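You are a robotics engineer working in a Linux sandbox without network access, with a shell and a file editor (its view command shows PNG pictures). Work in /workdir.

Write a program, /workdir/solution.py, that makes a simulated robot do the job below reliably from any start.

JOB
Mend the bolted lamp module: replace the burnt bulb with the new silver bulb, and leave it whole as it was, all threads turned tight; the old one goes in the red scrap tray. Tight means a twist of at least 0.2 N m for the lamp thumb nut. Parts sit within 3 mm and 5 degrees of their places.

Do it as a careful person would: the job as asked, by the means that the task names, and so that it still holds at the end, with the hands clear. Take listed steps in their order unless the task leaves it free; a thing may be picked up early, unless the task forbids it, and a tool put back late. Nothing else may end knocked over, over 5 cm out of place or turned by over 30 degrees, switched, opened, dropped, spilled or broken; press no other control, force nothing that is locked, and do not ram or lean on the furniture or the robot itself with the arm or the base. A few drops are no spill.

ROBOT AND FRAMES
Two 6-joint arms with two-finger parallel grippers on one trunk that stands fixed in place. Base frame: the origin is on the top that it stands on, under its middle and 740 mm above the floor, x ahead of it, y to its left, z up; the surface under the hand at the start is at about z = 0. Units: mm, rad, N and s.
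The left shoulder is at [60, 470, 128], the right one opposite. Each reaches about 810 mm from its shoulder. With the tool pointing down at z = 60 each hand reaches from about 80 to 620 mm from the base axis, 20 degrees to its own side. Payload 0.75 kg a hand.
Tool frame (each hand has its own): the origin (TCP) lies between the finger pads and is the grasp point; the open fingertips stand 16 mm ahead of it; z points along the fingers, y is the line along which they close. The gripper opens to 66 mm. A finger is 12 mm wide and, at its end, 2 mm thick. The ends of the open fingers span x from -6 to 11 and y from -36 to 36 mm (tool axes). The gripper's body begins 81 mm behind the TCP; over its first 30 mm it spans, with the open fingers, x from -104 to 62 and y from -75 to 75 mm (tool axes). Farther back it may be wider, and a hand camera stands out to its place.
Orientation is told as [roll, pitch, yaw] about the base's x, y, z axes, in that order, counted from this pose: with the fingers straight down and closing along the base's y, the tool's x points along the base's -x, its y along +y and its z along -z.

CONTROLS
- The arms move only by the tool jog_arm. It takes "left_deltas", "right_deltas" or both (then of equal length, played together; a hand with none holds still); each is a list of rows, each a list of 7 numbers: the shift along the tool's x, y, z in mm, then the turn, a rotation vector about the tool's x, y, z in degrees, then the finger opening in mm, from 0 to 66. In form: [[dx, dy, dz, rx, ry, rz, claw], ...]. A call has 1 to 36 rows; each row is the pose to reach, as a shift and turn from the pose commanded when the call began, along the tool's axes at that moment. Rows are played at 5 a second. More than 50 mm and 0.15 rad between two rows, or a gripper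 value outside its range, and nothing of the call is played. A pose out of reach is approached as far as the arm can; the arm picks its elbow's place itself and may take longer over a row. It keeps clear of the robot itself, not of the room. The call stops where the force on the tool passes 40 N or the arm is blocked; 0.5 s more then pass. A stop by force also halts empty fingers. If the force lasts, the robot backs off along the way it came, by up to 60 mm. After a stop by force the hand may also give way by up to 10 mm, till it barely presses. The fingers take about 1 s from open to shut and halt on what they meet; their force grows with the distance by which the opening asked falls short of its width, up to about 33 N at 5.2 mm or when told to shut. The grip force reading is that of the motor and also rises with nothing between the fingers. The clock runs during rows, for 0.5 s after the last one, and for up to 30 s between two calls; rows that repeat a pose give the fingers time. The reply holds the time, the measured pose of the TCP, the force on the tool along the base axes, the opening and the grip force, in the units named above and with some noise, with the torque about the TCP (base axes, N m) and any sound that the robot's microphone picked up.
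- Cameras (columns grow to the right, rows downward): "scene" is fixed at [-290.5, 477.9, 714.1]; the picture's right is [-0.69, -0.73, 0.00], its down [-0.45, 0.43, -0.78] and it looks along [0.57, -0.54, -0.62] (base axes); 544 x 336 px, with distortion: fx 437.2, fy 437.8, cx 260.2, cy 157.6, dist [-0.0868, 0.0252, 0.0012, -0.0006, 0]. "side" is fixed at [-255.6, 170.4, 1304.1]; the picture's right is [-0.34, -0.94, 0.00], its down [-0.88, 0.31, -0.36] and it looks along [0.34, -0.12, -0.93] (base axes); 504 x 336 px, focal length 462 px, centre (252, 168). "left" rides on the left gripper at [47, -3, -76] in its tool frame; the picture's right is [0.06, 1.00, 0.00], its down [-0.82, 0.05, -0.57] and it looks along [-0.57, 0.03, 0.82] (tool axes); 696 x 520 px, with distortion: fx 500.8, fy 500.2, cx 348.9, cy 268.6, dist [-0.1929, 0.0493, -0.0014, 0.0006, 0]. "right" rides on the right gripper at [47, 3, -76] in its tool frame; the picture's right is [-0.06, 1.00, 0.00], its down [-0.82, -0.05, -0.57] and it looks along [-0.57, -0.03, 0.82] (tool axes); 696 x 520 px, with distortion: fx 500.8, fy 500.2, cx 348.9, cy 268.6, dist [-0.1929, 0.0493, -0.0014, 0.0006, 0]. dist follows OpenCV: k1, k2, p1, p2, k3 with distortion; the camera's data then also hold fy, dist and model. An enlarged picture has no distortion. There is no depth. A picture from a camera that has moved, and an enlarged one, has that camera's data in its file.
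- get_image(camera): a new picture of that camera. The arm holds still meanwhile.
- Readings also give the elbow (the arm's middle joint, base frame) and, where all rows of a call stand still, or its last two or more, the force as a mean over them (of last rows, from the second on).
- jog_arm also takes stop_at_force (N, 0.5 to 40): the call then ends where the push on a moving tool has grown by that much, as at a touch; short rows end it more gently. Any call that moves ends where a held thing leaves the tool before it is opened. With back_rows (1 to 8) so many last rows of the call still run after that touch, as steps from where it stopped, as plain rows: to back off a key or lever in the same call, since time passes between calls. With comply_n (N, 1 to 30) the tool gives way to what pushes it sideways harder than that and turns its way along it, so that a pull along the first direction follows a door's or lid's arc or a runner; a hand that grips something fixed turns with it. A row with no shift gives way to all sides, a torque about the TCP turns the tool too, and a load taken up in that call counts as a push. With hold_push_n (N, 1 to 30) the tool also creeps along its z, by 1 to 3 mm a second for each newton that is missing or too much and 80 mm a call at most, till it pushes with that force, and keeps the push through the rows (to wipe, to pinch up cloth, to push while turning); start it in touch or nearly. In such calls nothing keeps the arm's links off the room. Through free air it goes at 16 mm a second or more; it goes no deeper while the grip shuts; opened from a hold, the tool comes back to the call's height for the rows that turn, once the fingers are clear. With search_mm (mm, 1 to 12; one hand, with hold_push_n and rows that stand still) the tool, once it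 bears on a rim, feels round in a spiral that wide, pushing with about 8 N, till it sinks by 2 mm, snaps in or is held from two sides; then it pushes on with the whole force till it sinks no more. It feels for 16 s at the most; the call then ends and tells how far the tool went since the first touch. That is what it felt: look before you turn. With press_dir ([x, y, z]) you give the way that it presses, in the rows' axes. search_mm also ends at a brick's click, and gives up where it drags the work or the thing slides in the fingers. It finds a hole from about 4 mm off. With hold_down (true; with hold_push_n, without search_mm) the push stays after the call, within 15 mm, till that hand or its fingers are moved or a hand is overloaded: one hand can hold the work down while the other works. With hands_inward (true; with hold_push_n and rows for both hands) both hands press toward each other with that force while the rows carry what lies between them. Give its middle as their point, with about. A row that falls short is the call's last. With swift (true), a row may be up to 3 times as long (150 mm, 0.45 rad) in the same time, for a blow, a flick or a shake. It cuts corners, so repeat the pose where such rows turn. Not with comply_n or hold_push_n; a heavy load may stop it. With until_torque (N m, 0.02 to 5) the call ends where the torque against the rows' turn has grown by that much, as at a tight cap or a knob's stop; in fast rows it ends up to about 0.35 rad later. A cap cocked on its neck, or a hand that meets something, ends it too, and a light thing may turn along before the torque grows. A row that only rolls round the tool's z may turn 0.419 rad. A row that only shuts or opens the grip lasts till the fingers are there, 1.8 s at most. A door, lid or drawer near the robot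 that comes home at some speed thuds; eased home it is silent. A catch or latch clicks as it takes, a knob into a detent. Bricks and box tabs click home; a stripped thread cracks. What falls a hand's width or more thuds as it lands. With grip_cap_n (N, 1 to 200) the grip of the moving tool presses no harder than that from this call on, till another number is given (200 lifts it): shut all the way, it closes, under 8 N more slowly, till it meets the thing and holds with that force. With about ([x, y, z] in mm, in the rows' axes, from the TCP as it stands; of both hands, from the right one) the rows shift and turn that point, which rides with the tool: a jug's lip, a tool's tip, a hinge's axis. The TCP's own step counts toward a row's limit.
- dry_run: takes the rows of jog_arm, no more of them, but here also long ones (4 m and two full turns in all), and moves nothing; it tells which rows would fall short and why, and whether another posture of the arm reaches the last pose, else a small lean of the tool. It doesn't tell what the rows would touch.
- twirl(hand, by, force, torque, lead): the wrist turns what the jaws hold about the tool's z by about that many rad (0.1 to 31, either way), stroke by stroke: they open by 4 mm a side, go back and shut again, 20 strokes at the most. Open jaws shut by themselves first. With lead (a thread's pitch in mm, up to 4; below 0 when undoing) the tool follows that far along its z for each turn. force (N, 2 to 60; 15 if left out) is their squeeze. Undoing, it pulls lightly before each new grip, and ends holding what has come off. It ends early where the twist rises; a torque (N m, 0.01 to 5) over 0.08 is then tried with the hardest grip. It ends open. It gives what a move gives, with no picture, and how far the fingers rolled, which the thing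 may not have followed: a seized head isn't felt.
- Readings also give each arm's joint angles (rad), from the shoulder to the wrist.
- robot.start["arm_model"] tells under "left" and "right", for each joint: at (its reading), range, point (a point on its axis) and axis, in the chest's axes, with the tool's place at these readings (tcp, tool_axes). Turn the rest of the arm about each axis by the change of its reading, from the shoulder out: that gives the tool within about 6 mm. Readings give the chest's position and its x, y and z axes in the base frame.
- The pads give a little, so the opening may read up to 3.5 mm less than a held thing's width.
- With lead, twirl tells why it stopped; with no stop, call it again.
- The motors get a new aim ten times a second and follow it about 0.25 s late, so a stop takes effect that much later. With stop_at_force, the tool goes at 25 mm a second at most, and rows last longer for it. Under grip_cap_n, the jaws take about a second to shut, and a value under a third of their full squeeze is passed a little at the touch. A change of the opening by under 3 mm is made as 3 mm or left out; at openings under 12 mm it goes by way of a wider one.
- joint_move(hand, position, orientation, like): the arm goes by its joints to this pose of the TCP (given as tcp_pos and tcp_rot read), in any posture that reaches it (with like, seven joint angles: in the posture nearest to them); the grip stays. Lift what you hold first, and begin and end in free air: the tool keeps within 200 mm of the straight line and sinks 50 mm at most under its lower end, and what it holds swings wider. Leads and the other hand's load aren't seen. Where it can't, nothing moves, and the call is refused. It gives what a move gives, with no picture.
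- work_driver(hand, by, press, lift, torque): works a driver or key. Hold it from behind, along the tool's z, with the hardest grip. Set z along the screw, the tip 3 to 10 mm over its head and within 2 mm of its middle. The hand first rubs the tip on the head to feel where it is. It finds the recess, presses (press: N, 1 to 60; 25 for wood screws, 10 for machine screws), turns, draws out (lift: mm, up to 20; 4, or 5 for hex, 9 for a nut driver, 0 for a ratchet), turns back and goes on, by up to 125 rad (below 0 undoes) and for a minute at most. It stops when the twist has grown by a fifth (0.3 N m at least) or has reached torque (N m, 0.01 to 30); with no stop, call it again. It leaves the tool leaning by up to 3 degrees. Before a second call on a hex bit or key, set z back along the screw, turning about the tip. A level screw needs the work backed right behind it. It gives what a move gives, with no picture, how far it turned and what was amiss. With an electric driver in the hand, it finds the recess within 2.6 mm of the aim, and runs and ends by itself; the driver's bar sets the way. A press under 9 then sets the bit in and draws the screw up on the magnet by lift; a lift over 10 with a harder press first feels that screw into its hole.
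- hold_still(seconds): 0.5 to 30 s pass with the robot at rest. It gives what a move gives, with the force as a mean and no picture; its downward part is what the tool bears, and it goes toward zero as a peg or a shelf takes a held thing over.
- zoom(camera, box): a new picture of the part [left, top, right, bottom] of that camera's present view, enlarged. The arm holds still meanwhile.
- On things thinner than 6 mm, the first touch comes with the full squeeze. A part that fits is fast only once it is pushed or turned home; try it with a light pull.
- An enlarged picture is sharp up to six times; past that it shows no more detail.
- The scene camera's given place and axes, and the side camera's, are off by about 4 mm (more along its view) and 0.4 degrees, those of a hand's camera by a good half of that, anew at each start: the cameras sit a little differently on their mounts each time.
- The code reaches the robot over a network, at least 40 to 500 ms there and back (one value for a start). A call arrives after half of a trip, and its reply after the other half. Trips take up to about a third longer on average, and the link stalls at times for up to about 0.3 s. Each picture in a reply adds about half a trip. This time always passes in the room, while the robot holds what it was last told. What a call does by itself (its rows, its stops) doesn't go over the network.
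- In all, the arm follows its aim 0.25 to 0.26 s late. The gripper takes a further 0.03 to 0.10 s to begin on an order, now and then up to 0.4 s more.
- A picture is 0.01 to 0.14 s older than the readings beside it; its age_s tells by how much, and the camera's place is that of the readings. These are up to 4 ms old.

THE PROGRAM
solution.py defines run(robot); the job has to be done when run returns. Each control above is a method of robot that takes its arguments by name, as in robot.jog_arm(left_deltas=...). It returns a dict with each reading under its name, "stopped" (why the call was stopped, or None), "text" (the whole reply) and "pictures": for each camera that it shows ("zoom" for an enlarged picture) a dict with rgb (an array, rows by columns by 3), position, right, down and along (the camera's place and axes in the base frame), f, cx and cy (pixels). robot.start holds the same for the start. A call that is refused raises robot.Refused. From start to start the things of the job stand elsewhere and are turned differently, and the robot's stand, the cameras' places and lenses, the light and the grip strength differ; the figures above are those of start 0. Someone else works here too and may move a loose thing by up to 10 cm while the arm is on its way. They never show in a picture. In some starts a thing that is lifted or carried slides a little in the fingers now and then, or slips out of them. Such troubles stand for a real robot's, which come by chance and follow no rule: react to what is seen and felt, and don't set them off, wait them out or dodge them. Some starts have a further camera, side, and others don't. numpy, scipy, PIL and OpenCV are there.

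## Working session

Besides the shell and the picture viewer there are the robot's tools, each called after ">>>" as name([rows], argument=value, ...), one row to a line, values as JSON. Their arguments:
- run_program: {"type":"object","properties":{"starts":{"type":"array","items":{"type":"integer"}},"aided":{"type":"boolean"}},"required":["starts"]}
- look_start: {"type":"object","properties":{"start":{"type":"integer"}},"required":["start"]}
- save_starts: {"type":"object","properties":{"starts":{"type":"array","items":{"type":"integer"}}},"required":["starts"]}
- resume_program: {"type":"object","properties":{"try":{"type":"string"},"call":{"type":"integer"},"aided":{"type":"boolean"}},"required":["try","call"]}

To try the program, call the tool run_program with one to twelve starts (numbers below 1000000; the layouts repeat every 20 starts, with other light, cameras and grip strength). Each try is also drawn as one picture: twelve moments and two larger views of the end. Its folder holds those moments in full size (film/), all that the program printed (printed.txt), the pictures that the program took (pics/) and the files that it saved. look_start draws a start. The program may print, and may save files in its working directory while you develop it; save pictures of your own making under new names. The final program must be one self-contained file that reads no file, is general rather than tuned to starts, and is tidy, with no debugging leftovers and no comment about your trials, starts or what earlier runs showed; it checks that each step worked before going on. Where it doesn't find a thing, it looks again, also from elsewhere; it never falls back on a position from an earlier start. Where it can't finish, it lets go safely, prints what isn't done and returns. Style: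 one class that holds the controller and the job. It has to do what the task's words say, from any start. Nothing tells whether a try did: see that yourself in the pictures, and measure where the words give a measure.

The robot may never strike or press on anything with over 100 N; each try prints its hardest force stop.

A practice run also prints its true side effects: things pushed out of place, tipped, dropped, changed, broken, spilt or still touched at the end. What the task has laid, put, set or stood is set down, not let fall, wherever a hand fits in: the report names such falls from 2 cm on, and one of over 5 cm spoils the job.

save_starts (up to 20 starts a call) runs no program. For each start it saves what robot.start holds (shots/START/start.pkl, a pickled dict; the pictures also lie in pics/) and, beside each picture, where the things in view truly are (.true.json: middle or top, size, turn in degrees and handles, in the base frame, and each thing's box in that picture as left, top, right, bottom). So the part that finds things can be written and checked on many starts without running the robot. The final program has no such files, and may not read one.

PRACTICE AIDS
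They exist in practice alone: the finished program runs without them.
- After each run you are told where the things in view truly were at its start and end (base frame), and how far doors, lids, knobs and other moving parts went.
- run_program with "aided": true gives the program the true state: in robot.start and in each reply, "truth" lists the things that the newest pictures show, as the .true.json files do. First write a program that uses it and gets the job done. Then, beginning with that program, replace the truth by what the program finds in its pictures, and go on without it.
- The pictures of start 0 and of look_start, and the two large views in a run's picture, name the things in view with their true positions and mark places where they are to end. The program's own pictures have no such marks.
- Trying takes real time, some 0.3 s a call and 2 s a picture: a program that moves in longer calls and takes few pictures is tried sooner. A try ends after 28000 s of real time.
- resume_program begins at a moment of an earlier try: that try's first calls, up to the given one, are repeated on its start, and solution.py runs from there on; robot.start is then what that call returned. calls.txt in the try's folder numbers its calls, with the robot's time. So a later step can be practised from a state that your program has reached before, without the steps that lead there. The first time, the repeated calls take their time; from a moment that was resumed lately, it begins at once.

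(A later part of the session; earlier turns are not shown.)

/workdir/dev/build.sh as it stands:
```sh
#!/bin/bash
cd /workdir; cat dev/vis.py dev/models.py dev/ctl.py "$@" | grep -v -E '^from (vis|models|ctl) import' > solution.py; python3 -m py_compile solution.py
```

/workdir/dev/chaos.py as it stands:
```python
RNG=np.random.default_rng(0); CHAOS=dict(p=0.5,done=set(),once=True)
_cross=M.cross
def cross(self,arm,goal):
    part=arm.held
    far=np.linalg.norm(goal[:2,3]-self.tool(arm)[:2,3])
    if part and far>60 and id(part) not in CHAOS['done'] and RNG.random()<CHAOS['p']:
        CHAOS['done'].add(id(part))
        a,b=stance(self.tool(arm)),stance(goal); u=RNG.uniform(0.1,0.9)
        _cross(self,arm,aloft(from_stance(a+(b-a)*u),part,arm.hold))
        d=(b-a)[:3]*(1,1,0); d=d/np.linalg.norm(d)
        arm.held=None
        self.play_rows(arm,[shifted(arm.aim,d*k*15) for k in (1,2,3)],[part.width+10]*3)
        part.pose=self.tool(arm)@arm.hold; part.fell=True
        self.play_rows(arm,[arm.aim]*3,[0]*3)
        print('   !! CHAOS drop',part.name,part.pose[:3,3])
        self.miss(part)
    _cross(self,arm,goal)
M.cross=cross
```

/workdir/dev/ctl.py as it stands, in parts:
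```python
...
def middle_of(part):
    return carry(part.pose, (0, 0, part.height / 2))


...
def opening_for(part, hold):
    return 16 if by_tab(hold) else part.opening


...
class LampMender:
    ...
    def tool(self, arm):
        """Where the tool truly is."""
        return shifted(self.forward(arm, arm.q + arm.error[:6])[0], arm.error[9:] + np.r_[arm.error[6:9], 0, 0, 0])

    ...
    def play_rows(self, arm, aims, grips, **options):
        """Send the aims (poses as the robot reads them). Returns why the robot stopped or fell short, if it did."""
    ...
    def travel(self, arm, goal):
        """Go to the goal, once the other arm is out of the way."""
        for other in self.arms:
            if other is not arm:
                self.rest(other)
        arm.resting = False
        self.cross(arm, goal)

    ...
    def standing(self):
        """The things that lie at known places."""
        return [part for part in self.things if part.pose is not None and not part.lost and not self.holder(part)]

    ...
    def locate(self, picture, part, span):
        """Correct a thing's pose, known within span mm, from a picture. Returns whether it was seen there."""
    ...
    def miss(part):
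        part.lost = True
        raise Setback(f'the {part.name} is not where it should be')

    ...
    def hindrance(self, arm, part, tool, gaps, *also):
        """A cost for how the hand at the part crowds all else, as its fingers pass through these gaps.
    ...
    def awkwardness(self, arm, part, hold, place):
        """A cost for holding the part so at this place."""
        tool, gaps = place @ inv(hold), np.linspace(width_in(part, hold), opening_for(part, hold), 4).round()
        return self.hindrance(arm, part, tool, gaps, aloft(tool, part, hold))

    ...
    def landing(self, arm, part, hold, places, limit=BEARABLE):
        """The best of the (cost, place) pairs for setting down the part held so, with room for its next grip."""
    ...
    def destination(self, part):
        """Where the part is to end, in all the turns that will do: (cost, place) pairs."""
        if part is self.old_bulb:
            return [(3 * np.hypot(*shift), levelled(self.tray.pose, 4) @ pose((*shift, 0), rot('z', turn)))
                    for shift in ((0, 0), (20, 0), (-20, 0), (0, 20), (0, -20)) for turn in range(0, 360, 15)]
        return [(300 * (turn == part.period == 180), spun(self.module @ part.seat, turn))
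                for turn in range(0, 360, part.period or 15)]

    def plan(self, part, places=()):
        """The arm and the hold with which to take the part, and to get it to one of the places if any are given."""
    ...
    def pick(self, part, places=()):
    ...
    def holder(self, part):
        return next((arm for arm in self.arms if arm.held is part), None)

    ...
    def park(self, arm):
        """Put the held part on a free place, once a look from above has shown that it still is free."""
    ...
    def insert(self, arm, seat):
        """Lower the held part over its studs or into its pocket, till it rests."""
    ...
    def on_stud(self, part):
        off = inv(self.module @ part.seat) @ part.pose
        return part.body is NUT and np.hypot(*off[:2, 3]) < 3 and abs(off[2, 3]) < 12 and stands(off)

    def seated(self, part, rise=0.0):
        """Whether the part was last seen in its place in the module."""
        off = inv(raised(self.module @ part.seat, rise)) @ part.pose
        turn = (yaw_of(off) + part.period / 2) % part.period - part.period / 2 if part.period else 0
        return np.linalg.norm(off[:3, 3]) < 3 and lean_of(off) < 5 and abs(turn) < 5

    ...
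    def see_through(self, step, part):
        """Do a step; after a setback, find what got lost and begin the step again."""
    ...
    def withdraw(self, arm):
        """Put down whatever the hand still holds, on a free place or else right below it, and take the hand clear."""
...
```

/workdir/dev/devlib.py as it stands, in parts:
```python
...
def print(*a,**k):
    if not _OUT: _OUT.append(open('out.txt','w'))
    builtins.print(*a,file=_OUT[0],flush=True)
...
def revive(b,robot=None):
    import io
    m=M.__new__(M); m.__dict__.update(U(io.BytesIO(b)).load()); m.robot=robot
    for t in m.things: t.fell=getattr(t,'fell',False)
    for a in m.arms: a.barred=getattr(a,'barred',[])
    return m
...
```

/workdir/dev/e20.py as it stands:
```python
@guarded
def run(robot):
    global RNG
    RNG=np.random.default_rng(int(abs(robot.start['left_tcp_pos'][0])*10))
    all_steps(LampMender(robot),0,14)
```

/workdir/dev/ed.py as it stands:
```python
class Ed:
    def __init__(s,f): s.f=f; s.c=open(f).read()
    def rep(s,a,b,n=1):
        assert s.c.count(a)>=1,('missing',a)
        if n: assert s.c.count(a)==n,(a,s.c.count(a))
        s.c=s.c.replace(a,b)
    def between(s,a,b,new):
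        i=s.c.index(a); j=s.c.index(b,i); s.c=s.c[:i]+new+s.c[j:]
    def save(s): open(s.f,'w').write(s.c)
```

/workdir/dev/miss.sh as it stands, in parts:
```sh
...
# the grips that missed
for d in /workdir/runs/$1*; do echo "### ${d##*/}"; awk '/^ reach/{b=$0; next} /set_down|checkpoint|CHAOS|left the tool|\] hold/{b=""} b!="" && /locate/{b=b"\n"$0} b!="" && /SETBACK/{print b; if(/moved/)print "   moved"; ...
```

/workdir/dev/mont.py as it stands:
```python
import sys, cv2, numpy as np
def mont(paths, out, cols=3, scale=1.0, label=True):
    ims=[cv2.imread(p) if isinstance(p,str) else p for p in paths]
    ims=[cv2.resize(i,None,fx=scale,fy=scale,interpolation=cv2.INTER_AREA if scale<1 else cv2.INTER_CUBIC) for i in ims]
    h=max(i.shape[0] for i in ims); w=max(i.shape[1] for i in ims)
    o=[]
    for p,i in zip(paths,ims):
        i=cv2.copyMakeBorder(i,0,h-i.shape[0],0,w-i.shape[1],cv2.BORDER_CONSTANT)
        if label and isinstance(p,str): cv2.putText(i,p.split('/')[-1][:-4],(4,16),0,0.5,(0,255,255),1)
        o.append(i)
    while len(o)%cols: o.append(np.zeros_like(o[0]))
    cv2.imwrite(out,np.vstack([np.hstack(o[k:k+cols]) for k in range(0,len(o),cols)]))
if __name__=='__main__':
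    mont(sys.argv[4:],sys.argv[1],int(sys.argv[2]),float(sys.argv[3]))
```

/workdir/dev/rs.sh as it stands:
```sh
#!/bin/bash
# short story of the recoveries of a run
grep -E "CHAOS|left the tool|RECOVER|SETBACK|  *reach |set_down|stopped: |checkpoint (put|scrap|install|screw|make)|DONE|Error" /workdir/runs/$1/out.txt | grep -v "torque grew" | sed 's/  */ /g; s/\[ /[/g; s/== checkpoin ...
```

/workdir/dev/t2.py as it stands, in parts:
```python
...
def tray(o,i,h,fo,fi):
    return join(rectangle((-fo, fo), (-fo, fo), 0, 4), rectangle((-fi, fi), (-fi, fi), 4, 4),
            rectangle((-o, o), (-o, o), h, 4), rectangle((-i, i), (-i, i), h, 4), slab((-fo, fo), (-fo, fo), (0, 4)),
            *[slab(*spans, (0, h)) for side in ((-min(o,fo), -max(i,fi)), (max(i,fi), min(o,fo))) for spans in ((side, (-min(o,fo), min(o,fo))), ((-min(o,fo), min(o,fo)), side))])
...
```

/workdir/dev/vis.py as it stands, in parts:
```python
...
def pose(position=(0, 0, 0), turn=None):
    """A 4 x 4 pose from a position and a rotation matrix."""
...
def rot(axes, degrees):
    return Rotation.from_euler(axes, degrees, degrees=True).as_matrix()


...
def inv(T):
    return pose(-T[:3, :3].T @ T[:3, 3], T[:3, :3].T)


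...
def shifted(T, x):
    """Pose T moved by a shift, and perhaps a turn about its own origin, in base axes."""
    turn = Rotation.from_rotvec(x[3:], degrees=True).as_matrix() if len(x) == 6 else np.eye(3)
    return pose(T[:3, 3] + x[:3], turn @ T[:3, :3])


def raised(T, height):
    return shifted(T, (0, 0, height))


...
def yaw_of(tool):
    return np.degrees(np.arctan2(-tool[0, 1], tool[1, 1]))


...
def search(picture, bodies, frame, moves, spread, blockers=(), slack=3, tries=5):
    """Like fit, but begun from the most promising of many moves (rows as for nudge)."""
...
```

View /workdir/view/m.png

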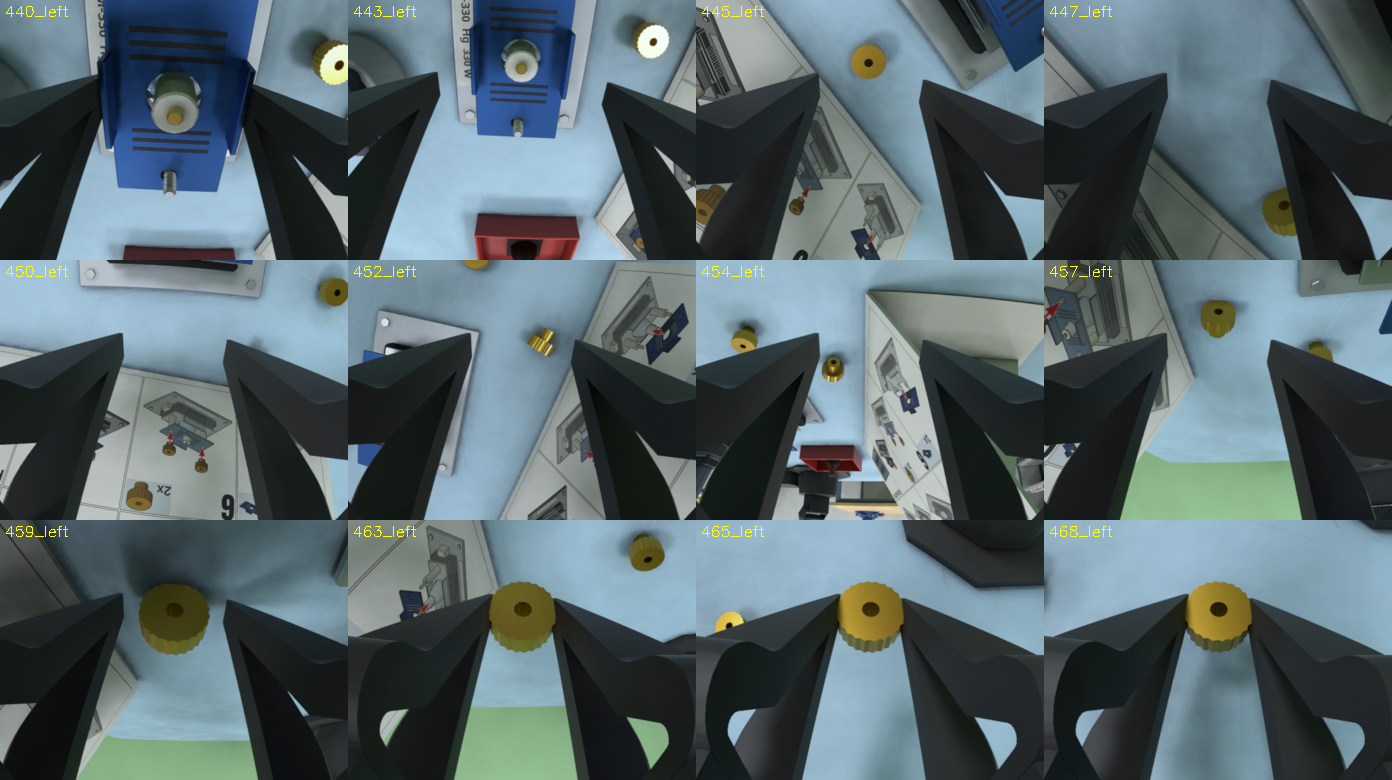

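```bash
cd /workdir && cat > dev/e26.py <<'EOF'
# drop a bulb by the tray's wall, again and again
@guarded
def run(robot):
    m=LampMender(robot); m.step_number=0; rng=np.random.default_rng(int(abs(robot.start['left_tcp_pos'][0])*10))
    m.see_through(m.prepare,None); b=m.new_bulb
    def hand_over(part):
        for _ in range(12):
            arm=m.holder(part)
            if not arm: m.pick(part,goal); continue
            pl=m.landing(arm,part,arm.hold,goal)[1]
            if pl is not None and arm.hold[2,2]<-0.7: return arm,pl
            m.park(arm)
        raise RuntimeError('no')
    for k in range(4):
        off=np.array([rng.uniform(-45,45),rng.uniform(72,92),0]); spot=m.tray.pose[:3,3]*(1,1,0)+off
        goal=[(0,pose(spot+(0,0,70),rot('z',t))) for t in range(0,360,15)]
        arm,pl=m.see_through(hand_over,b)
        m.travel(arm,raised(shifted(pl,(0,30,0)),30)@inv(arm.hold)); arm.held=None
        m.play_rows(arm,[shifted(arm.aim,np.array((0,-12*j,0.))) for j in (1,2,3)],[b.width,b.width+10,b.width+10])
        b.pose=m.tool(arm)@arm.hold; b.fell=b.lost=True; print('   !! CHAOS drop',b.name,b.pose[:3,3],'tray',m.tray.pose[:3,3],yaw_of(m.tray.pose))
        m.see_through(m.fetch,b); print('== checkpoint install fetched; tray',m.tray.pose[:3,3],yaw_of(m.tray.pose),m.ncalls)
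        m.see_through(m.inspect,m.tray); print('   !! CHAOS tray seen',m.tray.pose[:3,3],yaw_of(m.tray.pose))
    for arm in m.arms: m.withdraw(arm)
    print('DONE')
EOF
dev/build.sh dev/devlib.py dev/e26.py
```

```text
(no output)
```

>>> run_program(starts=[717,712,718,710], aided=false)

```text
start 717: the program ran to its end; ended at 1354 s after 331 calls; force stops 0; side effects: none; picture: runs/046_start717/film.png
truly, at the start (base frame, mm): new silver bulb middle [174.0, 248.0, 28.0], turned -119.0 degrees; bulb clamp middle [150.0, 100.0, 39.0], turned -90.0 degrees; heat shield middle [150.0, 100.0, 72.0], turned -90.0 degrees; spacer sleeve middle [150.0, 58.0, 49.0], turned -90.0 degrees; lamp thumb nut middle [150.0, 142.0, 79.0], turned -90.0 degrees; lamp thumb nut middle [150.0, 58.0, 79.0], turned -90.0 degrees; burnt bulb middle [150.0, 100.0, 52.0], turned -90.0 degrees; red scrap tray top [170.0, -190.0, 4.0], turned -90.0 degrees; red scrap tray middle [170.0, -190.0, 18.0], turned -90.0 degrees
truly, at the end (base frame, mm): new silver bulb middle [281.0, 159.0, 28.0], turned -59.0 degrees; bulb clamp middle [150.0, 100.0, 39.0], turned -90.0 degrees; heat shield middle [150.0, 100.0, 72.0], turned -90.0 degrees; spacer sleeve middle [150.0, 58.0, 49.0], turned -90.0 degrees; lamp thumb nut middle [150.0, 142.0, 79.0], turned -90.0 degrees; lamp thumb nut middle [150.0, 58.0, 79.0], turned -90.0 degrees; burnt bulb middle [150.0, 100.0, 52.0], turned -90.0 degrees; red scrap tray top [170.0, -190.0, 4.0], turned -90.0 degrees; red scrap tray middle [170.0, -190.0, 18.0], turned -90.0 degrees; lamp module leaflet middle [443.0, -26.0, 133.0], turned -93.0 degrees

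start 712: the program ran to its end; ended at 513 s after 178 calls; force stops 0; side effects: none; picture: runs/046_start712/film.png
truly, at the start (base frame, mm): new silver bulb middle [195.0, 403.0, 28.0], turned -165.0 degrees; bulb clamp middle [200.0, 150.0, 39.0], turned -90.0 degrees; heat shield middle [200.0, 150.0, 72.0], turned -90.0 degrees; lamp thumb nut middle [200.0, 192.0, 79.0], turned -90.0 degrees; lamp thumb nut middle [200.0, 108.0, 79.0], turned -90.0 degrees; burnt bulb middle [200.0, 150.0, 52.0], turned -90.0 degrees; red scrap tray top [220.0, -140.0, 4.0], turned -90.0 degrees; lamp module leaflet middle [399.0, 182.0, 133.0], turned -102.0 degrees; red scrap tray middle [220.0, -140.0, 18.0], turned -90.0 degrees
truly, at the end (base frame, mm): new silver bulb middle [219.0, 311.0, 28.0], turned -76.0 degrees; bulb clamp middle [200.0, 150.0, 39.0], turned -90.0 degrees; heat shield middle [200.0, 150.0, 72.0], turned -90.0 degrees; spacer sleeve middle [200.0, 192.0, 49.0], turned -90.0 degrees; lamp thumb nut middle [200.0, 192.0, 79.0], turned -90.0 degrees; lamp thumb nut middle [200.0, 108.0, 79.0], turned -90.0 degrees; burnt bulb middle [200.0, 150.0, 52.0], turned -90.0 degrees; red scrap tray top [220.0, -141.0, 4.0], turned -90.0 degrees; lamp module leaflet middle [399.0, 182.0, 133.0], turned -102.0 degrees; red scrap tray middle [220.0, -141.0, 18.0], turned -90.0 degrees
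EXC RuntimeError the new bulb cannot be brought to its place

start 718: the program ran to its end; ended at 614 s after 177 calls; force stops 0; side effects: none; picture: runs/046_start718/film.png
truly, at the start (base frame, mm): new silver bulb middle [231.0, 305.0, 28.0], turned -62.0 degrees; bulb clamp middle [250.0, 150.0, 39.0], turned -90.0 degrees; heat shield middle [250.0, 150.0, 72.0], turned -90.0 degrees; spacer sleeve middle [250.0, 108.0, 49.0], turned -90.0 degrees; lamp thumb nut middle [250.0, 192.0, 79.0], turned -90.0 degrees; lamp thumb nut middle [250.0, 108.0, 79.0], turned -90.0 degrees; burnt bulb middle [250.0, 150.0, 52.0], turned -90.0 degrees; red scrap tray top [270.0, -140.0, 4.0], turned -90.0 degrees; lamp module leaflet middle [537.0, 169.0, 133.0], turned -88.0 degrees; red scrap tray middle [270.0, -140.0, 18.0], turned -90.0 degrees
truly, at the end (base frame, mm): new silver bulb middle [364.0, 287.0, 28.0], turned 31.0 degrees; bulb clamp middle [250.0, 150.0, 39.0], turned -90.0 degrees; heat shield middle [250.0, 150.0, 72.0], turned -90.0 degrees; spacer sleeve middle [250.0, 108.0, 49.0], turned -90.0 degrees; lamp thumb nut middle [250.0, 192.0, 79.0], turned -90.0 degrees; lamp thumb nut middle [250.0, 108.0, 79.0], turned -90.0 degrees; burnt bulb middle [250.0, 150.0, 52.0], turned -90.0 degrees; red scrap tray top [270.0, -140.0, 4.0], turned -90.0 degrees; red scrap tray middle [270.0, -140.0, 18.0], turned -90.0 degrees; lamp module leaflet middle [537.0, 169.0, 133.0], turned -88.0 degrees

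start 710: the program ran to its end; ended at 367 s after 153 calls; force stops 0; side effects: none; picture: runs/046_start710/film.png
truly, at the start (base frame, mm): new silver bulb middle [276.0, 194.0, 28.0], turned -163.0 degrees; bulb clamp middle [200.0, 50.0, 39.0], turned -90.0 degrees; heat shield middle [200.0, 50.0, 72.0], turned -90.0 degrees; spacer sleeve middle [200.0, 8.0, 49.0], turned -90.0 degrees; lamp thumb nut middle [200.0, 92.0, 79.0], turned -90.0 degrees; lamp thumb nut middle [200.0, 8.0, 79.0], turned -90.0 degrees; burnt bulb middle [200.0, 50.0, 52.0], turned -90.0 degrees; red scrap tray top [220.0, -240.0, 4.0], turned -90.0 degrees; lamp module leaflet middle [479.0, 2.0, 133.0], turned -88.0 degrees; red scrap tray middle [220.0, -240.0, 18.0], turned -90.0 degrees
truly, at the end (base frame, mm): new silver bulb middle [312.0, 2.0, 28.0], turned 134.0 degrees; bulb clamp middle [200.0, 50.0, 39.0], turned -90.0 degrees; heat shield middle [200.0, 50.0, 72.0], turned -90.0 degrees; spacer sleeve middle [200.0, 92.0, 49.0], turned -90.0 degrees; spacer sleeve middle [200.0, 8.0, 49.0], turned -90.0 degrees; lamp thumb nut middle [200.0, 92.0, 79.0], turned -90.0 degrees; lamp thumb nut middle [200.0, 8.0, 79.0], turned -90.0 degrees; burnt bulb middle [200.0, 50.0, 52.0], turned -90.0 degrees; red scrap tray top [220.0, -240.0, 4.0], turned -90.0 degrees; lamp module leaflet middle [479.0, 2.0, 133.0], turned -88.0 degrees; red scrap tray middle [220.0, -240.0, 18.0], turned -90.0 degrees
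EXC RuntimeError the new bulb cannot be brought to its place
```

```bash
cd /workdir && for s in 717 712 718 710; do echo "## $s"; grep -E "CHAOS|left the tool|RECOVER|SETBACK|  *reach |set_down|stopped: |DONE|Error" runs/046_start$s/out.txt | sed 's/  */ /g; s/\[ /[/g; s/== checkpoint //; s/!! //; s/is not where it should be/MISSING/; s/\.[0-9]*//g' | cut -c1-110 | head -42; done
```

```text
## 717
 reach left new bulb [156 235 54 -4 -15 -15 ] pitch 16
 CHAOS drop new bulb [162 -129 107] tray [152 -200 0 ] -0
RECOVER new bulb call 36 t 117
 reach right new bulb [160 -93 55 0 -0 15 ] pitch 0
 set_down [240 24 0] lean 0 [240 24 55 -0 0 4]
 reach left new bulb [241 24 54 4 6 -30 ] pitch 8
 CHAOS tray seen [149 -204 1] -0
 set_down [264 144 0] lean 0 [265 143 56 4 6 -31]
 reach left new bulb [264 143 54 -4 -15 -15 ] pitch 16
 CHAOS drop new bulb [172 -131 109] tray [149 -204 1] -0
RECOVER new bulb call 95 t 331
 reach right new bulb [150 -104 18 7 -3 64] pitch 100
 set_down [252 12 25] lean 90 [212 -10 33 -3 6 30]
 SETBACK the new bulb MISSING
RECOVER new bulb call 138 t 570
 reach right new bulb [200 -15 18 24 -41 30] pitch 60
 set_down [264 156 0] lean 0 [264 145 53 60 0 -90]
 reach left new bulb [265 157 55 0 -0 -45 ] pitch 0
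 CHAOS tray seen [149 -204 1] -0
 set_down [264 144 0] lean 0 [264 143 56 0 0 -15 ]
 reach left new bulb [263 147 54 -4 -15 -15 ] pitch 16
 CHAOS drop new bulb [148 -133 107] tray [149 -204 1] -0
RECOVER new bulb call 216 t 912
 reach right new bulb [149 -96 17 28 -0 -91] pitch 80
 set_down [264 156 6] lean 16 [263 158 55 63 -0 89]
 reach left new bulb [262 169 55 0 -0 -45 ] pitch 0
 CHAOS tray seen [149 -204 1] -0
 set_down [264 144 0] lean 0 [264 143 56 0 0 -15]
 reach left new bulb [263 144 54 -4 -15 -15 ] pitch 16
 CHAOS drop new bulb [181 -123 108] tray [149 -204 1] -0
RECOVER new bulb call 282 t 1172
 reach right new bulb [190 -76 55 0 -0 15 ] pitch 0
 set_down [240 24 0] lean 0 [240 24 55 0 0 3]
 reach left new bulb [239 24 55 0 -0 -30 ] pitch 0
 CHAOS tray seen [149 -204 3] -0
 set_down [264 144 0] lean 0 [264 143 58 0 0 -15]
DONE
## 712
 reach left new bulb [204 402 54 6 23 -15 ] pitch 24
 CHAOS drop new bulb [250 -57 108] tray [234 -137 0 ] 0
RECOVER new bulb call 39 t 107
 reach left new bulb [284 -45 21 -13 -16 -38 ] pitch 130
 set_down [228 312 25] lean 90 [249 348 35 34 -19 59 ]
 SETBACK the new bulb MISSING
RECOVER new bulb call 64 t 198
 reach left new bulb [267 359 17 -32 20 57] pitch 70
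 set_down [240 312 0] lean 0 [231 309 49 19 -67 15]
 reach left new bulb [240 310 55 0 -0 -15 ] pitch 0
 set_down [228 312 0] lean 0 [227 312 56 0 -0 -15]
 reach left new bulb [227 311 55 0 -0 -15 ] pitch 0
 set_down [228 312 0] lean 0 [227 312 55 0 -0 -15]
 reach left new bulb [227 311 55 0 -0 -15 ] pitch 0
 set_down [228 312 0] lean 0 [227 311 55 -0 -0 -15]
 reach left new bulb [228 311 55 0 -0 -15 ] pitch 0
 set_down [228 312 0] lean 0 [227 311 55 0 0 -15]
 reach left new bulb [227 311 55 0 -0 -15 ] pitch 0
 set_down [228 312 0] lean 0 [227 312 54 0 -0 -15]
 raise RuntimeError(f'the {partname} cannot be brought to its place')
RuntimeError: the new bulb cannot be brought to its place
## 718
 reach left new bulb [237 308 54 -2 -7 -15 ] pitch 8
 CHAOS drop new bulb [302 -50 106] tray [265 -136 0 ] -1
RECOVER new bulb call 38 t 111
 reach left new bulb [302 -15 54 -4 6 30 ] pitch 8
 CHAOS tray seen [266 -136 -1] -1
 CHAOS drop new bulb [258 -52 108] tray [266 -136 -1] -1
RECOVER new bulb call 58 t 197
 reach right new bulb [271 -13 55 0 -0 15 ] pitch 0
 set_down [144 12 0] lean 0 [143 11 55 0 0 20]
 reach left new bulb [145 12 55 0 -0 -30 ] pitch 0
 CHAOS tray seen [265 -137 -1] -1
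 set_down [372 288 0] lean 0 [371 288 55 0 -0 -15]
 reach left new bulb [370 288 54 -4 -15 -15 ] pitch 16
 CHAOS drop new bulb [299 -50 106] tray [265 -137 -1] -1
RECOVER new bulb call 109 t 345
 reach left new bulb [286 16 54 5 5 -45 ] pitch 8
 CHAOS tray seen [265 -136 -0] -1
 CHAOS drop new bulb [237 -54 106] tray [265 -136 -0] -1
RECOVER new bulb call 126 t 425
 reach right new bulb [143 -62 17 25 -47 28] pitch 55
 set_down [144 12 0] lean 0 [155 12 54 -0 55 0]
 reach left new bulb [144 11 55 0 -0 -45 ] pitch 0
 CHAOS tray seen [265 -137 -1] -1
 set_down [372 288 0] lean 0 [372 287 56 0 -0 -14]
DONE
## 710
 reach left new bulb [265 191 53 -8 -30 -15 ] pitch 32
 set_down [168 216 0] lean 0 [163 217 54 -9 -29 -18]
 reach left new bulb [164 216 53 -8 -30 -15 ] pitch 32
 CHAOS drop new bulb [257 -178 112] tray [225 -245 0 ] 1
RECOVER new bulb call 52 t 140
 reach right new bulb [274 -138 55 0 -0 15 ] pitch 0
 set_down [312 0 0] lean 0 [311 0 55 -0 -0 17]
 reach right new bulb [312 0 55 0 -0 15 ] pitch 0
 set_down [312 0 0] lean 0 [312 0 54 0 -0 14]
 reach right new bulb [312 1 55 0 -0 15 ] pitch 0
 set_down [312 0 0] lean 0 [311 0 54 -0 -0 14]
 reach right new bulb [312 1 55 0 -0 15 ] pitch 0
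 set_down [312 0 0] lean 0 [312 0 55 0 0 14 ]
 reach right new bulb [312 0 55 0 -0 15 ] pitch 0
 set_down [312 0 0] lean 0 [312 0 56 0 -0 14]
 reach right new bulb [313 0 55 0 -0 15 ] pitch 0
 set_down [312 0 0] lean 0 [311 -0 55 0 -0 14]
 raise RuntimeError(f'the {partname} cannot be brought to its place')
RuntimeError: the new bulb cannot be brought to its place
```

```bash
cd /workdir && cat > dev/t36.py <<'EOF'
from off import *
import glob,re,builtins,off,collections
off.print=lambda *a,**k:None
C=collections.defaultdict(list)
for d in sorted(glob.glob('/workdir/runs/045_start*')+glob.glob('/workdir/runs/03[48]_start*')):
    for l in open(d+'/out.txt'):
        g=re.match(r'== checkpoint insert call (\d+)',l)
        if not g: continue
        m=revive(open(f'{d}/ck_{g.group(1)}.pkl','rb').read()); a=[a for a in m.arms if a.held]
        if not a: continue
        a=a[0]; p=a.held; pl=m.landing(a,p,a.hold,m.destination(p))[1]
        if pl is None: builtins.print('none',d,g.group(1),p.name); continue
        tool=pl@inv(a.hold)
        C[p.name].append((m.awkwardness(a,p,a.hold,pl),m.hindrance(a,p,tool,[opening_for(p,a.hold)])))
for k,v in C.items(): v=np.array(v); builtins.print(k,len(v),'new max',v[:,0].max().round(),'old max',v[:,1].max().round(),'largest rise',(v[:,0]-v[:,1]).max().round())
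d='/workdir/runs/046_start712'; ck=sorted(glob.glob(d+'/ck_*.pkl'),key=lambda s:int(re.search(r'ck_(\d+)',s).group(1)))[-1]
m=revive(open(ck,'rb').read()); b=m.new_bulb; b.lost=False; b.pose=pose((228,312,0)); b.askew=False
builtins.print('closed module:',m.plan(b,m.destination(b)) is not None)
for p in (m.old_bulb,*m.cover): p.pose=None
builtins.print('open module:',m.plan(b,m.destination(b)) is not None)
EOF
python3 dev/t36.py
```

```text
new bulb 12 new max 0.0 old max 0.0 largest rise 0.0
bulb clamp 12 new max 9.0 old max 9.0 largest rise 0.0
spacer sleeve 24 new max 0.0 old max 0.0 largest rise 0.0
heat shield 12 new max 0.0 old max 0.0 largest rise 0.0
thumb nut 25 new max 5.0 old max 5.0 largest rise 0.0
closed module: False
open module: True
```

```bash
cd /workdir && dev/build.sh dev/devlib.py dev/chaos.py dev/e20.py
```

```text
(no output)
```

>>> run_program(starts=[802,808,811,813,814,817], aided=false)

```text
start 802: the program ran to its end; ended at 1542 s after 648 calls; force stops 0; side effects: none; picture: runs/047_start802/film.png
truly, at the start (base frame, mm): new silver bulb middle [197.0, 258.0, 28.0], turned -145.0 degrees; bulb clamp middle [150.0, 100.0, 39.0], turned -90.0 degrees; heat shield middle [150.0, 100.0, 72.0], turned -90.0 degrees; spacer sleeve middle [150.0, 58.0, 49.0], turned -90.0 degrees; lamp thumb nut middle [150.0, 142.0, 79.0], turned -90.0 degrees; lamp thumb nut middle [150.0, 58.0, 79.0], turned -90.0 degrees; burnt bulb middle [150.0, 100.0, 52.0], turned -90.0 degrees; red scrap tray top [170.0, -190.0, 4.0], turned -90.0 degrees; lamp module leaflet middle [387.0, 164.0, 133.0], turned -96.0 degrees; red scrap tray middle [170.0, -190.0, 18.0], turned -90.0 degrees
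truly, at the end (base frame, mm): new silver bulb middle [150.0, 100.0, 52.0], turned 90.0 degrees; bulb clamp middle [150.0, 100.0, 39.0], turned -90.0 degrees; heat shield middle [150.0, 101.0, 73.0], turned -90.0 degrees; spacer sleeve middle [150.0, 141.0, 49.0], turned 57.0 degrees; spacer sleeve middle [149.0, 58.0, 49.0], turned -84.0 degrees; lamp thumb nut middle [104.0, 239.0, 11.0], turned 60.0 degrees; lamp thumb nut middle [150.0, 58.0, 85.0], turned 36.0 degrees; burnt bulb middle [170.0, -191.0, 32.0], turned -105.0 degrees; red scrap tray top [170.0, -190.0, 4.0], turned -90.0 degrees; lamp module leaflet middle [389.0, 165.0, 133.0], turned -96.0 degrees; red scrap tray middle [170.0, -190.0, 18.0], turned -90.0 degrees

start 808: the program ran to its end; ended at 1652 s after 614 calls; force stops 0; side effects: none; picture: runs/047_start808/film.png
truly, at the start (base frame, mm): new silver bulb middle [165.0, -34.0, 28.0], turned 7.0 degrees; bulb clamp middle [200.0, 100.0, 39.0], turned -90.0 degrees; heat shield middle [200.0, 100.0, 72.0], turned -90.0 degrees; spacer sleeve middle [200.0, 142.0, 49.0], turned -90.0 degrees; lamp thumb nut middle [200.0, 142.0, 79.0], turned -90.0 degrees; lamp thumb nut middle [200.0, 58.0, 79.0], turned -90.0 degrees; burnt bulb middle [200.0, 100.0, 52.0], turned -90.0 degrees; red scrap tray top [220.0, -190.0, 4.0], turned -90.0 degrees; lamp module leaflet middle [412.0, 230.0, 133.0], turned -85.0 degrees; red scrap tray middle [220.0, -190.0, 18.0], turned -90.0 degrees
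truly, at the end (base frame, mm): new silver bulb middle [200.0, 100.0, 52.0], turned 0.0 degrees; bulb clamp middle [200.0, 100.0, 39.0], turned -90.0 degrees; heat shield middle [200.0, 100.0, 73.0], turned -90.0 degrees; spacer sleeve middle [200.0, 141.0, 49.0], turned -124.0 degrees; lamp thumb nut middle [200.0, 142.0, 85.0], turned 109.0 degrees; lamp thumb nut middle [205.0, 250.0, 11.0], turned -18.0 degrees; burnt bulb middle [216.0, -192.0, 32.0], turned -105.0 degrees; red scrap tray top [218.0, -191.0, 4.0], turned -91.0 degrees; red scrap tray middle [218.0, -191.0, 18.0], turned -91.0 degrees; lamp module leaflet middle [412.0, 230.0, 133.0], turned -85.0 degrees

start 811: the program ran to its end; ended at 1797 s after 688 calls; force stops 0; side effects: none; picture: runs/047_start811/film.png
truly, at the start (base frame, mm): new silver bulb middle [264.0, 127.0, 28.0], turned -150.0 degrees; bulb clamp middle [250.0, -50.0, 39.0], turned -90.0 degrees; heat shield middle [250.0, -50.0, 72.0], turned -90.0 degrees; spacer sleeve middle [250.0, -8.0, 49.0], turned -90.0 degrees; lamp thumb nut middle [250.0, -8.0, 79.0], turned -90.0 degrees; lamp thumb nut middle [250.0, -92.0, 79.0], turned -90.0 degrees; burnt bulb middle [250.0, -50.0, 52.0], turned -90.0 degrees; red scrap tray top [270.0, -340.0, 4.0], turned -90.0 degrees; red scrap tray middle [270.0, -340.0, 18.0], turned -90.0 degrees; lamp module leaflet middle [509.0, -75.0, 133.0], turned -88.0 degrees
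truly, at the end (base frame, mm): new silver bulb middle [250.0, -50.0, 52.0], turned 180.0 degrees; bulb clamp middle [250.0, -51.0, 39.0], turned -90.0 degrees; heat shield middle [250.0, -50.0, 73.0], turned -90.0 degrees; spacer sleeve middle [251.0, -7.0, 49.0], turned 39.0 degrees; lamp thumb nut middle [136.0, -12.0, 11.0], turned 38.0 degrees; lamp thumb nut middle [250.0, -92.0, 85.0], turned 79.0 degrees; burnt bulb middle [269.0, -343.0, 32.0], turned -89.0 degrees; red scrap tray top [269.0, -342.0, 4.0], turned -89.0 degrees; red scrap tray middle [269.0, -342.0, 18.0], turned -89.0 degrees; lamp module leaflet middle [509.0, -75.0, 133.0], turned -88.0 degrees

start 813: the program ran to its end; ended at 1067 s after 476 calls; force stops 0; side effects: none; picture: runs/047_start813/film.png
truly, at the start (base frame, mm): new silver bulb middle [191.0, 192.0, 28.0], turned -39.0 degrees; bulb clamp middle [100.0, 50.0, 39.0], turned -90.0 degrees; heat shield middle [100.0, 50.0, 72.0], turned -90.0 degrees; spacer sleeve middle [100.0, 92.0, 49.0], turned -90.0 degrees; lamp thumb nut middle [100.0, 92.0, 79.0], turned -90.0 degrees; lamp thumb nut middle [100.0, 8.0, 79.0], turned -90.0 degrees; burnt bulb middle [100.0, 50.0, 52.0], turned -90.0 degrees; red scrap tray top [120.0, -240.0, 4.0], turned -90.0 degrees; lamp module leaflet middle [381.0, -83.0, 133.0], turned -80.0 degrees; red scrap tray middle [120.0, -240.0, 18.0], turned -90.0 degrees
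truly, at the end (base frame, mm): new silver bulb middle [100.0, 50.0, 52.0], turned 0.0 degrees; bulb clamp middle [100.0, 50.0, 39.0], turned -90.0 degrees; heat shield middle [99.0, 51.0, 73.0], turned -90.0 degrees; spacer sleeve middle [100.0, 92.0, 49.0], turned -80.0 degrees; lamp thumb nut middle [95.0, 214.0, 11.0], turned 75.0 degrees; lamp thumb nut middle [100.0, 8.0, 85.0], turned -169.0 degrees; burnt bulb middle [120.0, -242.0, 32.0], turned -90.0 degrees; red scrap tray top [120.0, -240.0, 4.0], turned -90.0 degrees; red scrap tray middle [120.0, -240.0, 18.0], turned -90.0 degrees; lamp module leaflet middle [381.0, -83.0, 133.0], turned -80.0 degrees

start 814: the program ran to its end; ended at 1440 s after 635 calls; force stops 0; side effects: none; picture: runs/047_start814/film.png
truly, at the start (base frame, mm): new silver bulb middle [252.0, 313.0, 28.0], turned -152.0 degrees; bulb clamp middle [150.0, 100.0, 39.0], turned -90.0 degrees; heat shield middle [150.0, 100.0, 72.0], turned -90.0 degrees; spacer sleeve middle [150.0, 58.0, 49.0], turned -90.0 degrees; lamp thumb nut middle [150.0, 142.0, 79.0], turned -90.0 degrees; lamp thumb nut middle [150.0, 58.0, 79.0], turned -90.0 degrees; burnt bulb middle [150.0, 100.0, 52.0], turned -90.0 degrees; red scrap tray top [170.0, -190.0, 4.0], turned -90.0 degrees; lamp module leaflet middle [423.0, 227.0, 133.0], turned -90.0 degrees; red scrap tray middle [170.0, -190.0, 18.0], turned -90.0 degrees
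truly, at the end (base frame, mm): new silver bulb middle [150.0, 100.0, 52.0], turned 180.0 degrees; bulb clamp middle [150.0, 101.0, 39.0], turned -90.0 degrees; heat shield middle [150.0, 99.0, 73.0], turned -90.0 degrees; spacer sleeve middle [150.0, 142.0, 49.0], turned 105.0 degrees; spacer sleeve middle [150.0, 58.0, 49.0], turned -99.0 degrees; lamp thumb nut middle [149.0, 273.0, 11.0], turned 129.0 degrees; lamp thumb nut middle [150.0, 58.0, 85.0], turned 10.0 degrees; burnt bulb middle [169.0, -189.0, 32.0], turned -120.0 degrees; red scrap tray top [170.0, -190.0, 4.0], turned -90.0 degrees; lamp module leaflet middle [423.0, 227.0, 133.0], turned -90.0 degrees; red scrap tray middle [170.0, -190.0, 18.0], turned -90.0 degrees

start 817: the program ran to its end; ended at 1534 s after 622 calls; force stops 0; side effects: none; picture: runs/047_start817/film.png
truly, at the start (base frame, mm): new silver bulb middle [174.0, 248.0, 28.0], turned -119.0 degrees; bulb clamp middle [150.0, 100.0, 39.0], turned -90.0 degrees; heat shield middle [150.0, 100.0, 72.0], turned -90.0 degrees; lamp thumb nut middle [150.0, 142.0, 79.0], turned -90.0 degrees; lamp thumb nut middle [150.0, 58.0, 79.0], turned -90.0 degrees; burnt bulb middle [150.0, 100.0, 52.0], turned -90.0 degrees; red scrap tray top [170.0, -190.0, 4.0], turned -90.0 degrees; red scrap tray middle [170.0, -190.0, 18.0], turned -90.0 degrees
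truly, at the end (base frame, mm): new silver bulb middle [150.0, 100.0, 52.0], turned 180.0 degrees; bulb clamp middle [150.0, 99.0, 39.0], turned -91.0 degrees; heat shield middle [150.0, 99.0, 73.0], turned -90.0 degrees; spacer sleeve middle [151.0, 142.0, 49.0], turned 101.0 degrees; lamp thumb nut middle [279.0, 339.0, 11.0], turned 134.0 degrees; lamp thumb nut middle [150.0, 58.0, 85.0], turned -38.0 degrees; burnt bulb middle [170.0, -189.0, 32.0], turned 60.0 degrees; red scrap tray top [171.0, -190.0, 4.0], turned -90.0 degrees; red scrap tray middle [171.0, -190.0, 18.0], turned -90.0 degrees; lamp module leaflet middle [443.0, -26.0, 133.0], turned -93.0 degrees
```

```bash
cd /workdir; for s in 802 808 811 813 814 817; do o=runs/047_start$s/out.txt; echo "## $s drops $(grep -c CHAOS $o) slips $(grep -c 'left the tool' $o) setbacks $(grep -c SETBACK $o) shoves $(grep -c SHOVE $o) $(grep -E '^DONE|Error' $o | tr '\n' ' ')"; grep SETBACK $o | sed 's/.*SETBACK //' | sort | uniq -c | sort -rn | head -6; done; diff dev/old/ctl_041.py dev/ctl.py
```

```text
## 802 drops 6 slips 1 setbacks 11 shoves 0 DONE 1541.9 648 
      2 the thumb nut is not where it should be
      2 the spacer sleeve has moved
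      2 the burnt bulb is not where it should be
      2 the bulb clamp is not where it should be
      1 the spacer sleeve is not where it should be
      1 the new bulb is not where it should be
## 808 drops 5 slips 0 setbacks 9 shoves 0 DONE 1651.3 614 
      3 the spacer sleeve is not where it should be
      2 the thumb nut is not where it should be
      1 the spacer sleeve has moved
      1 the heat shield is not where it should be
      1 the burnt bulb is not where it should be
      1 the bulb clamp is not where it should be
## 811 drops 8 slips 1 setbacks 12 shoves 0 DONE 1797.1 688 
      3 the thumb nut is not where it should be
      2 the spacer sleeve is not where it should be
      2 the new bulb is not where it should be
      2 the heat shield is not where it should be
      1 the heat shield has moved
      1 the burnt bulb is not where it should be
## 813 drops 4 slips 0 setbacks 4 shoves 0 DONE 1067.1 476 
      1 the thumb nut is not where it should be
      1 the spacer sleeve is not where it should be
      1 the heat shield is not where it should be
      1 the bulb clamp is not where it should be
## 814 drops 6 slips 0 setbacks 10 shoves 0 DONE 1440.3 635 
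      4 the thumb nut is not where it should be
      3 the spacer sleeve is not where it should be
      1 the spacer sleeve has moved
      1 the heat shield is not where it should be
      1 the bulb clamp is not where it should be
## 817 drops 4 slips 2 setbacks 12 shoves 0 DONE 1534.2 622 
      3 the spacer sleeve is not where it should be
      3 the new bulb is not where it should be
      2 the burnt bulb is not where it should be
      1 the thumb nut is not where it should be
      1 the spacer sleeve has moved
      1 the heat shield is not where it should be
337c337,340
<         """Move the tool through the goals in straight lines, leading each joint by its friction and sag."""
---
>         """Move the tool through the goals in straight lines, leading each joint by its friction and sag.
> 
>         Unless it is meant to touch something, half of what it then misses is made up for in the moves that follow.
>         """
364,365c367
<             moved = (np.abs(arm.q - path[max(0, len(path) - 4)]) > 0.1) & (np.abs(heading[-1]) == 1)
<             arm.aim = self.forward(arm, commands[-1] - 0.4 * (path[-1] - arm.q) * moved)[0]
---
>             arm.aim = self.forward(arm, commands[-1] - 0.5 * (path[-1] - arm.q))[0]
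753a756,759
>         for other in self.standing():
>             gap = np.linalg.norm(middle_of(other) - middle_of(part)) - other.reach - part.reach
>             if other is not part and gap < 30 and not self.seated(other) and not self.on_stud(other):
>                 any(self.locate(picture, other, 14) for picture, _ in earlier[::-1])
757,759c763,768
<     def hindrance(self, arm, part, tool, opening, *also):
<         """A cost for how the hand, beside the part, crowds the table and all else; it must also reach these poses."""
<         hand, others = hand_points(opening), self.scenery(part)
---
>     def hindrance(self, arm, part, tool, gaps, *also):
>         """A cost for how the hand at the part crowds all else, as its fingers pass through these gaps.
> 
>         It is infinite unless the arm reaches the tool's pose, and the further ones also.
>         """
>         hand, others = hand_points(max(gaps)), self.scenery(part)
766c775
<                 + 10 * crowding(edges, [(HAND, tool)]) + crowding(edges, [(fingers(opening), tool)], 0))
---
>                 + 10 * crowding(edges, [(HAND, tool)]) + crowding(edges, [(fingers(gap), tool) for gap in gaps], 0))
770,771c779,780
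<         tool = place @ inv(hold)
<         return self.hindrance(arm, part, tool, opening_for(part, hold), aloft(tool, part, hold))
---
>         tool, gaps = place @ inv(hold), np.linspace(width_in(part, hold), opening_for(part, hold), 4).round()
>         return self.hindrance(arm, part, tool, gaps, aloft(tool, part, hold))
917c926
<         push = cheapest(options, lambda push, _: sum(self.hindrance(push[0], part, T, SHUT) for T in push[1]))[1]
---
>         push = cheapest(options, lambda push, _: sum(self.hindrance(push[0], part, T, [SHUT]) for T in push[1]))[1]
```

```bash
cd /workdir && W=125 dev/rs.sh 047_start802 | head -70
```

```text
 CHAOS drop thumb nut [125 237 99]
 SETBACK the thumb nut MISSING
RECOVER thumb nut call 96 t 222
put_aside thumb nut call 100 t 233
 reach left thumb nut [78 259 21 -3 18 9] pitch 45
 set_down [120 252 0] lean 0 [114 253 23 -7 -44 -9]
 CHAOS drop bulb clamp [208 207 97]
 SETBACK the bulb clamp MISSING
RECOVER bulb clamp call 254 t 529
put_aside bulb clamp call 258 t 568
 reach left bulb clamp [266 179 25 -39 -7 -77] pitch 140
 set_down [132 324 52] lean 80 [140 324 59 -0 60 0]
 SETBACK the bulb clamp MISSING
RECOVER bulb clamp call 276 t 630
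put_aside bulb clamp call 280 t 667
 reach left bulb clamp [184 301 26 0 -0 -0] pitch 0
 set_down [264 348 0] lean 0 [238 347 23 2 0 -90]
 CHAOS drop burnt bulb [164 -240 123]
 SETBACK the burnt bulb MISSING
RECOVER burnt bulb call 314 t 767
scrap burnt bulb call 320 t 785
 reach right burnt bulb [162 -297 55 0 -0 15 ] pitch 0
 call 327 stopped: stopped in row 15 (right hand): the held thing left the tool; the commanded pose is now the measured one
 SETBACK the burnt bulb MISSING
RECOVER burnt bulb call 328 t 803
scrap burnt bulb call 332 t 812
 reach right burnt bulb [164 -298 55 0 -0 30 ] pitch 0
 set_down [176 -181 4 ] lean 0 [175 -181 59 0 0 16]
 CHAOS drop new bulb [179 157 101]
 SETBACK the new bulb MISSING
RECOVER new bulb call 360 t 867
install new bulb call 368 t 912
 reach left new bulb [167 292 17 17 -50 18 ] pitch 55
 set_down [180 336 0] lean 0 [189 341 53 -27 47 29 ]
 reach left new bulb [177 336 55 0 -0 -90 ] pitch 0
 SETBACK the spacer sleeve MISSING
RECOVER spacer sleeve call 469 t 1112
install spacer sleeve call 475 t 1126
 reach left spacer sleeve [294 266 17 28 -18 -95] pitch 120
 SETBACK the spacer sleeve has moved
install spacer sleeve call 477 t 1135
 reach left spacer sleeve [299 294 22 -22 -10 77] pitch 60
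 SETBACK the spacer sleeve has moved
install spacer sleeve call 480 t 1146
 reach left spacer sleeve [294 269 18 17 -17 -97] pitch 110
 set_down [252 348 1] lean 8 [243 342 31 34 -52 32]
 reach left spacer sleeve [251 343 32 0 -0 -15 ] pitch 0
 CHAOS drop heat shield [170 88 100]
 SETBACK the heat shield MISSING
RECOVER heat shield call 549 t 1274
install heat shield call 555 t 1335
 reach right heat shield [220 28 34 12 15 -40] pitch 0
 set_down [204 -24 0] lean 0 [204 -23 18 -0 0 -0]
 reach left heat shield [203 -24 18 0 -0 -0] pitch 0
 CHAOS drop thumb nut [153 48 96]
 SETBACK the thumb nut MISSING
RECOVER thumb nut call 618 t 1486
install thumb nut call 622 t 1494
 reach left thumb nut [138 8 25 0 -0 -90 ] pitch 0
DONE 1541 648
```

```bash
cd /workdir && cat > /tmp/p3.py <<'EOF'
import sys; sys.path.insert(0,'/workdir/dev')
from ed import Ed
e=Ed('/workdir/dev/ctl.py')
e.between('''        for other in self.standing():
            gap = np.linalg.norm''','''
    # ------------------------------------------------------------ choosing grips and places''','''        self.review_neighbours(part, [picture for picture, _ in earlier[::-1]])

    def review_neighbours(self, part, pictures):
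        """Correct the places of the loose things next to a part that was lost, which may have been pushed."""
        for other in self.standing():
            gap = np.linalg.norm(middle_of(other) - middle_of(part)) - other.reach - part.reach
            if other is not part and gap < 30 and not self.seated(other) and not self.on_stud(other):
                for picture in pictures:
                    if self.locate(picture, other, 14):
                        break
''')
e.save()
EOF
python3 /tmp/p3.py && dev/build.sh && grep -n -B8 -A14 'def review_neighbours' solution.py && awk 'length>120' solution.py | wc -l && grep -n -E 'open\(|pickle|truth|print\(|^import|^from' solution.py && wc -l solution.py && cp solution.py dev/old/solution_048.py && for f in vis models ctl; do cp dev/$f.py dev/old/${f}_048.py; done
```

```text
1253-                             for yaw in (yaw_of(view) - 60, yaw_of(view) + 60)]
1254-        if best[0] < 4:
1255-            raise RuntimeError(f'the {part.name} was not found')
1256-        alike = [spun(best[1], turn) for turn in range(0, 360, part.period or 360)]
1257-        part.pose = max(alike, key=lambda T: T[:3, 1] @ part.pose[:3, 1])
1258-        part.pose, part.lost = footing(part), False
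1259-        self.review_neighbours(part, [picture for picture, _ in earlier[::-1]])
1260-
1261:    def review_neighbours(self, part, pictures):
1262-        """Correct the places of the loose things next to a part that was lost, which may have been pushed."""
1263-        for other in self.standing():
1264-            gap = np.linalg.norm(middle_of(other) - middle_of(part)) - other.reach - part.reach
1265-            if other is not part and gap < 30 and not self.seated(other) and not self.on_stud(other):
1266-                for picture in pictures:
1267-                    if self.locate(picture, other, 14):
1268-                        break
1269-
1270-    # ------------------------------------------------------------ choosing grips and places
1271-
1272-    def hindrance(self, arm, part, tool, gaps, *also):
1273-        """A cost for how the hand at the part crowds all else, as its fingers pass through these gaps.
1274-
1275-        It is infinite unless the arm reaches the tool's pose, and the further ones also.
0
8:from contextlib import suppress
9:from functools import lru_cache
10:from itertools import product
11:from types import SimpleNamespace
13:import cv2
14:import numpy as np
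15:from scipy.spatial import ConvexHull
16:from scipy.spatial.transform import Rotation
1777:            print(f'Stopped because {error}. Not done: ' + '; '.join(deed for deed, *_ in left) + '.')
1781:            print('The lamp module is mended, and the burnt bulb is in the scrap tray.')
1785 solution.py
```

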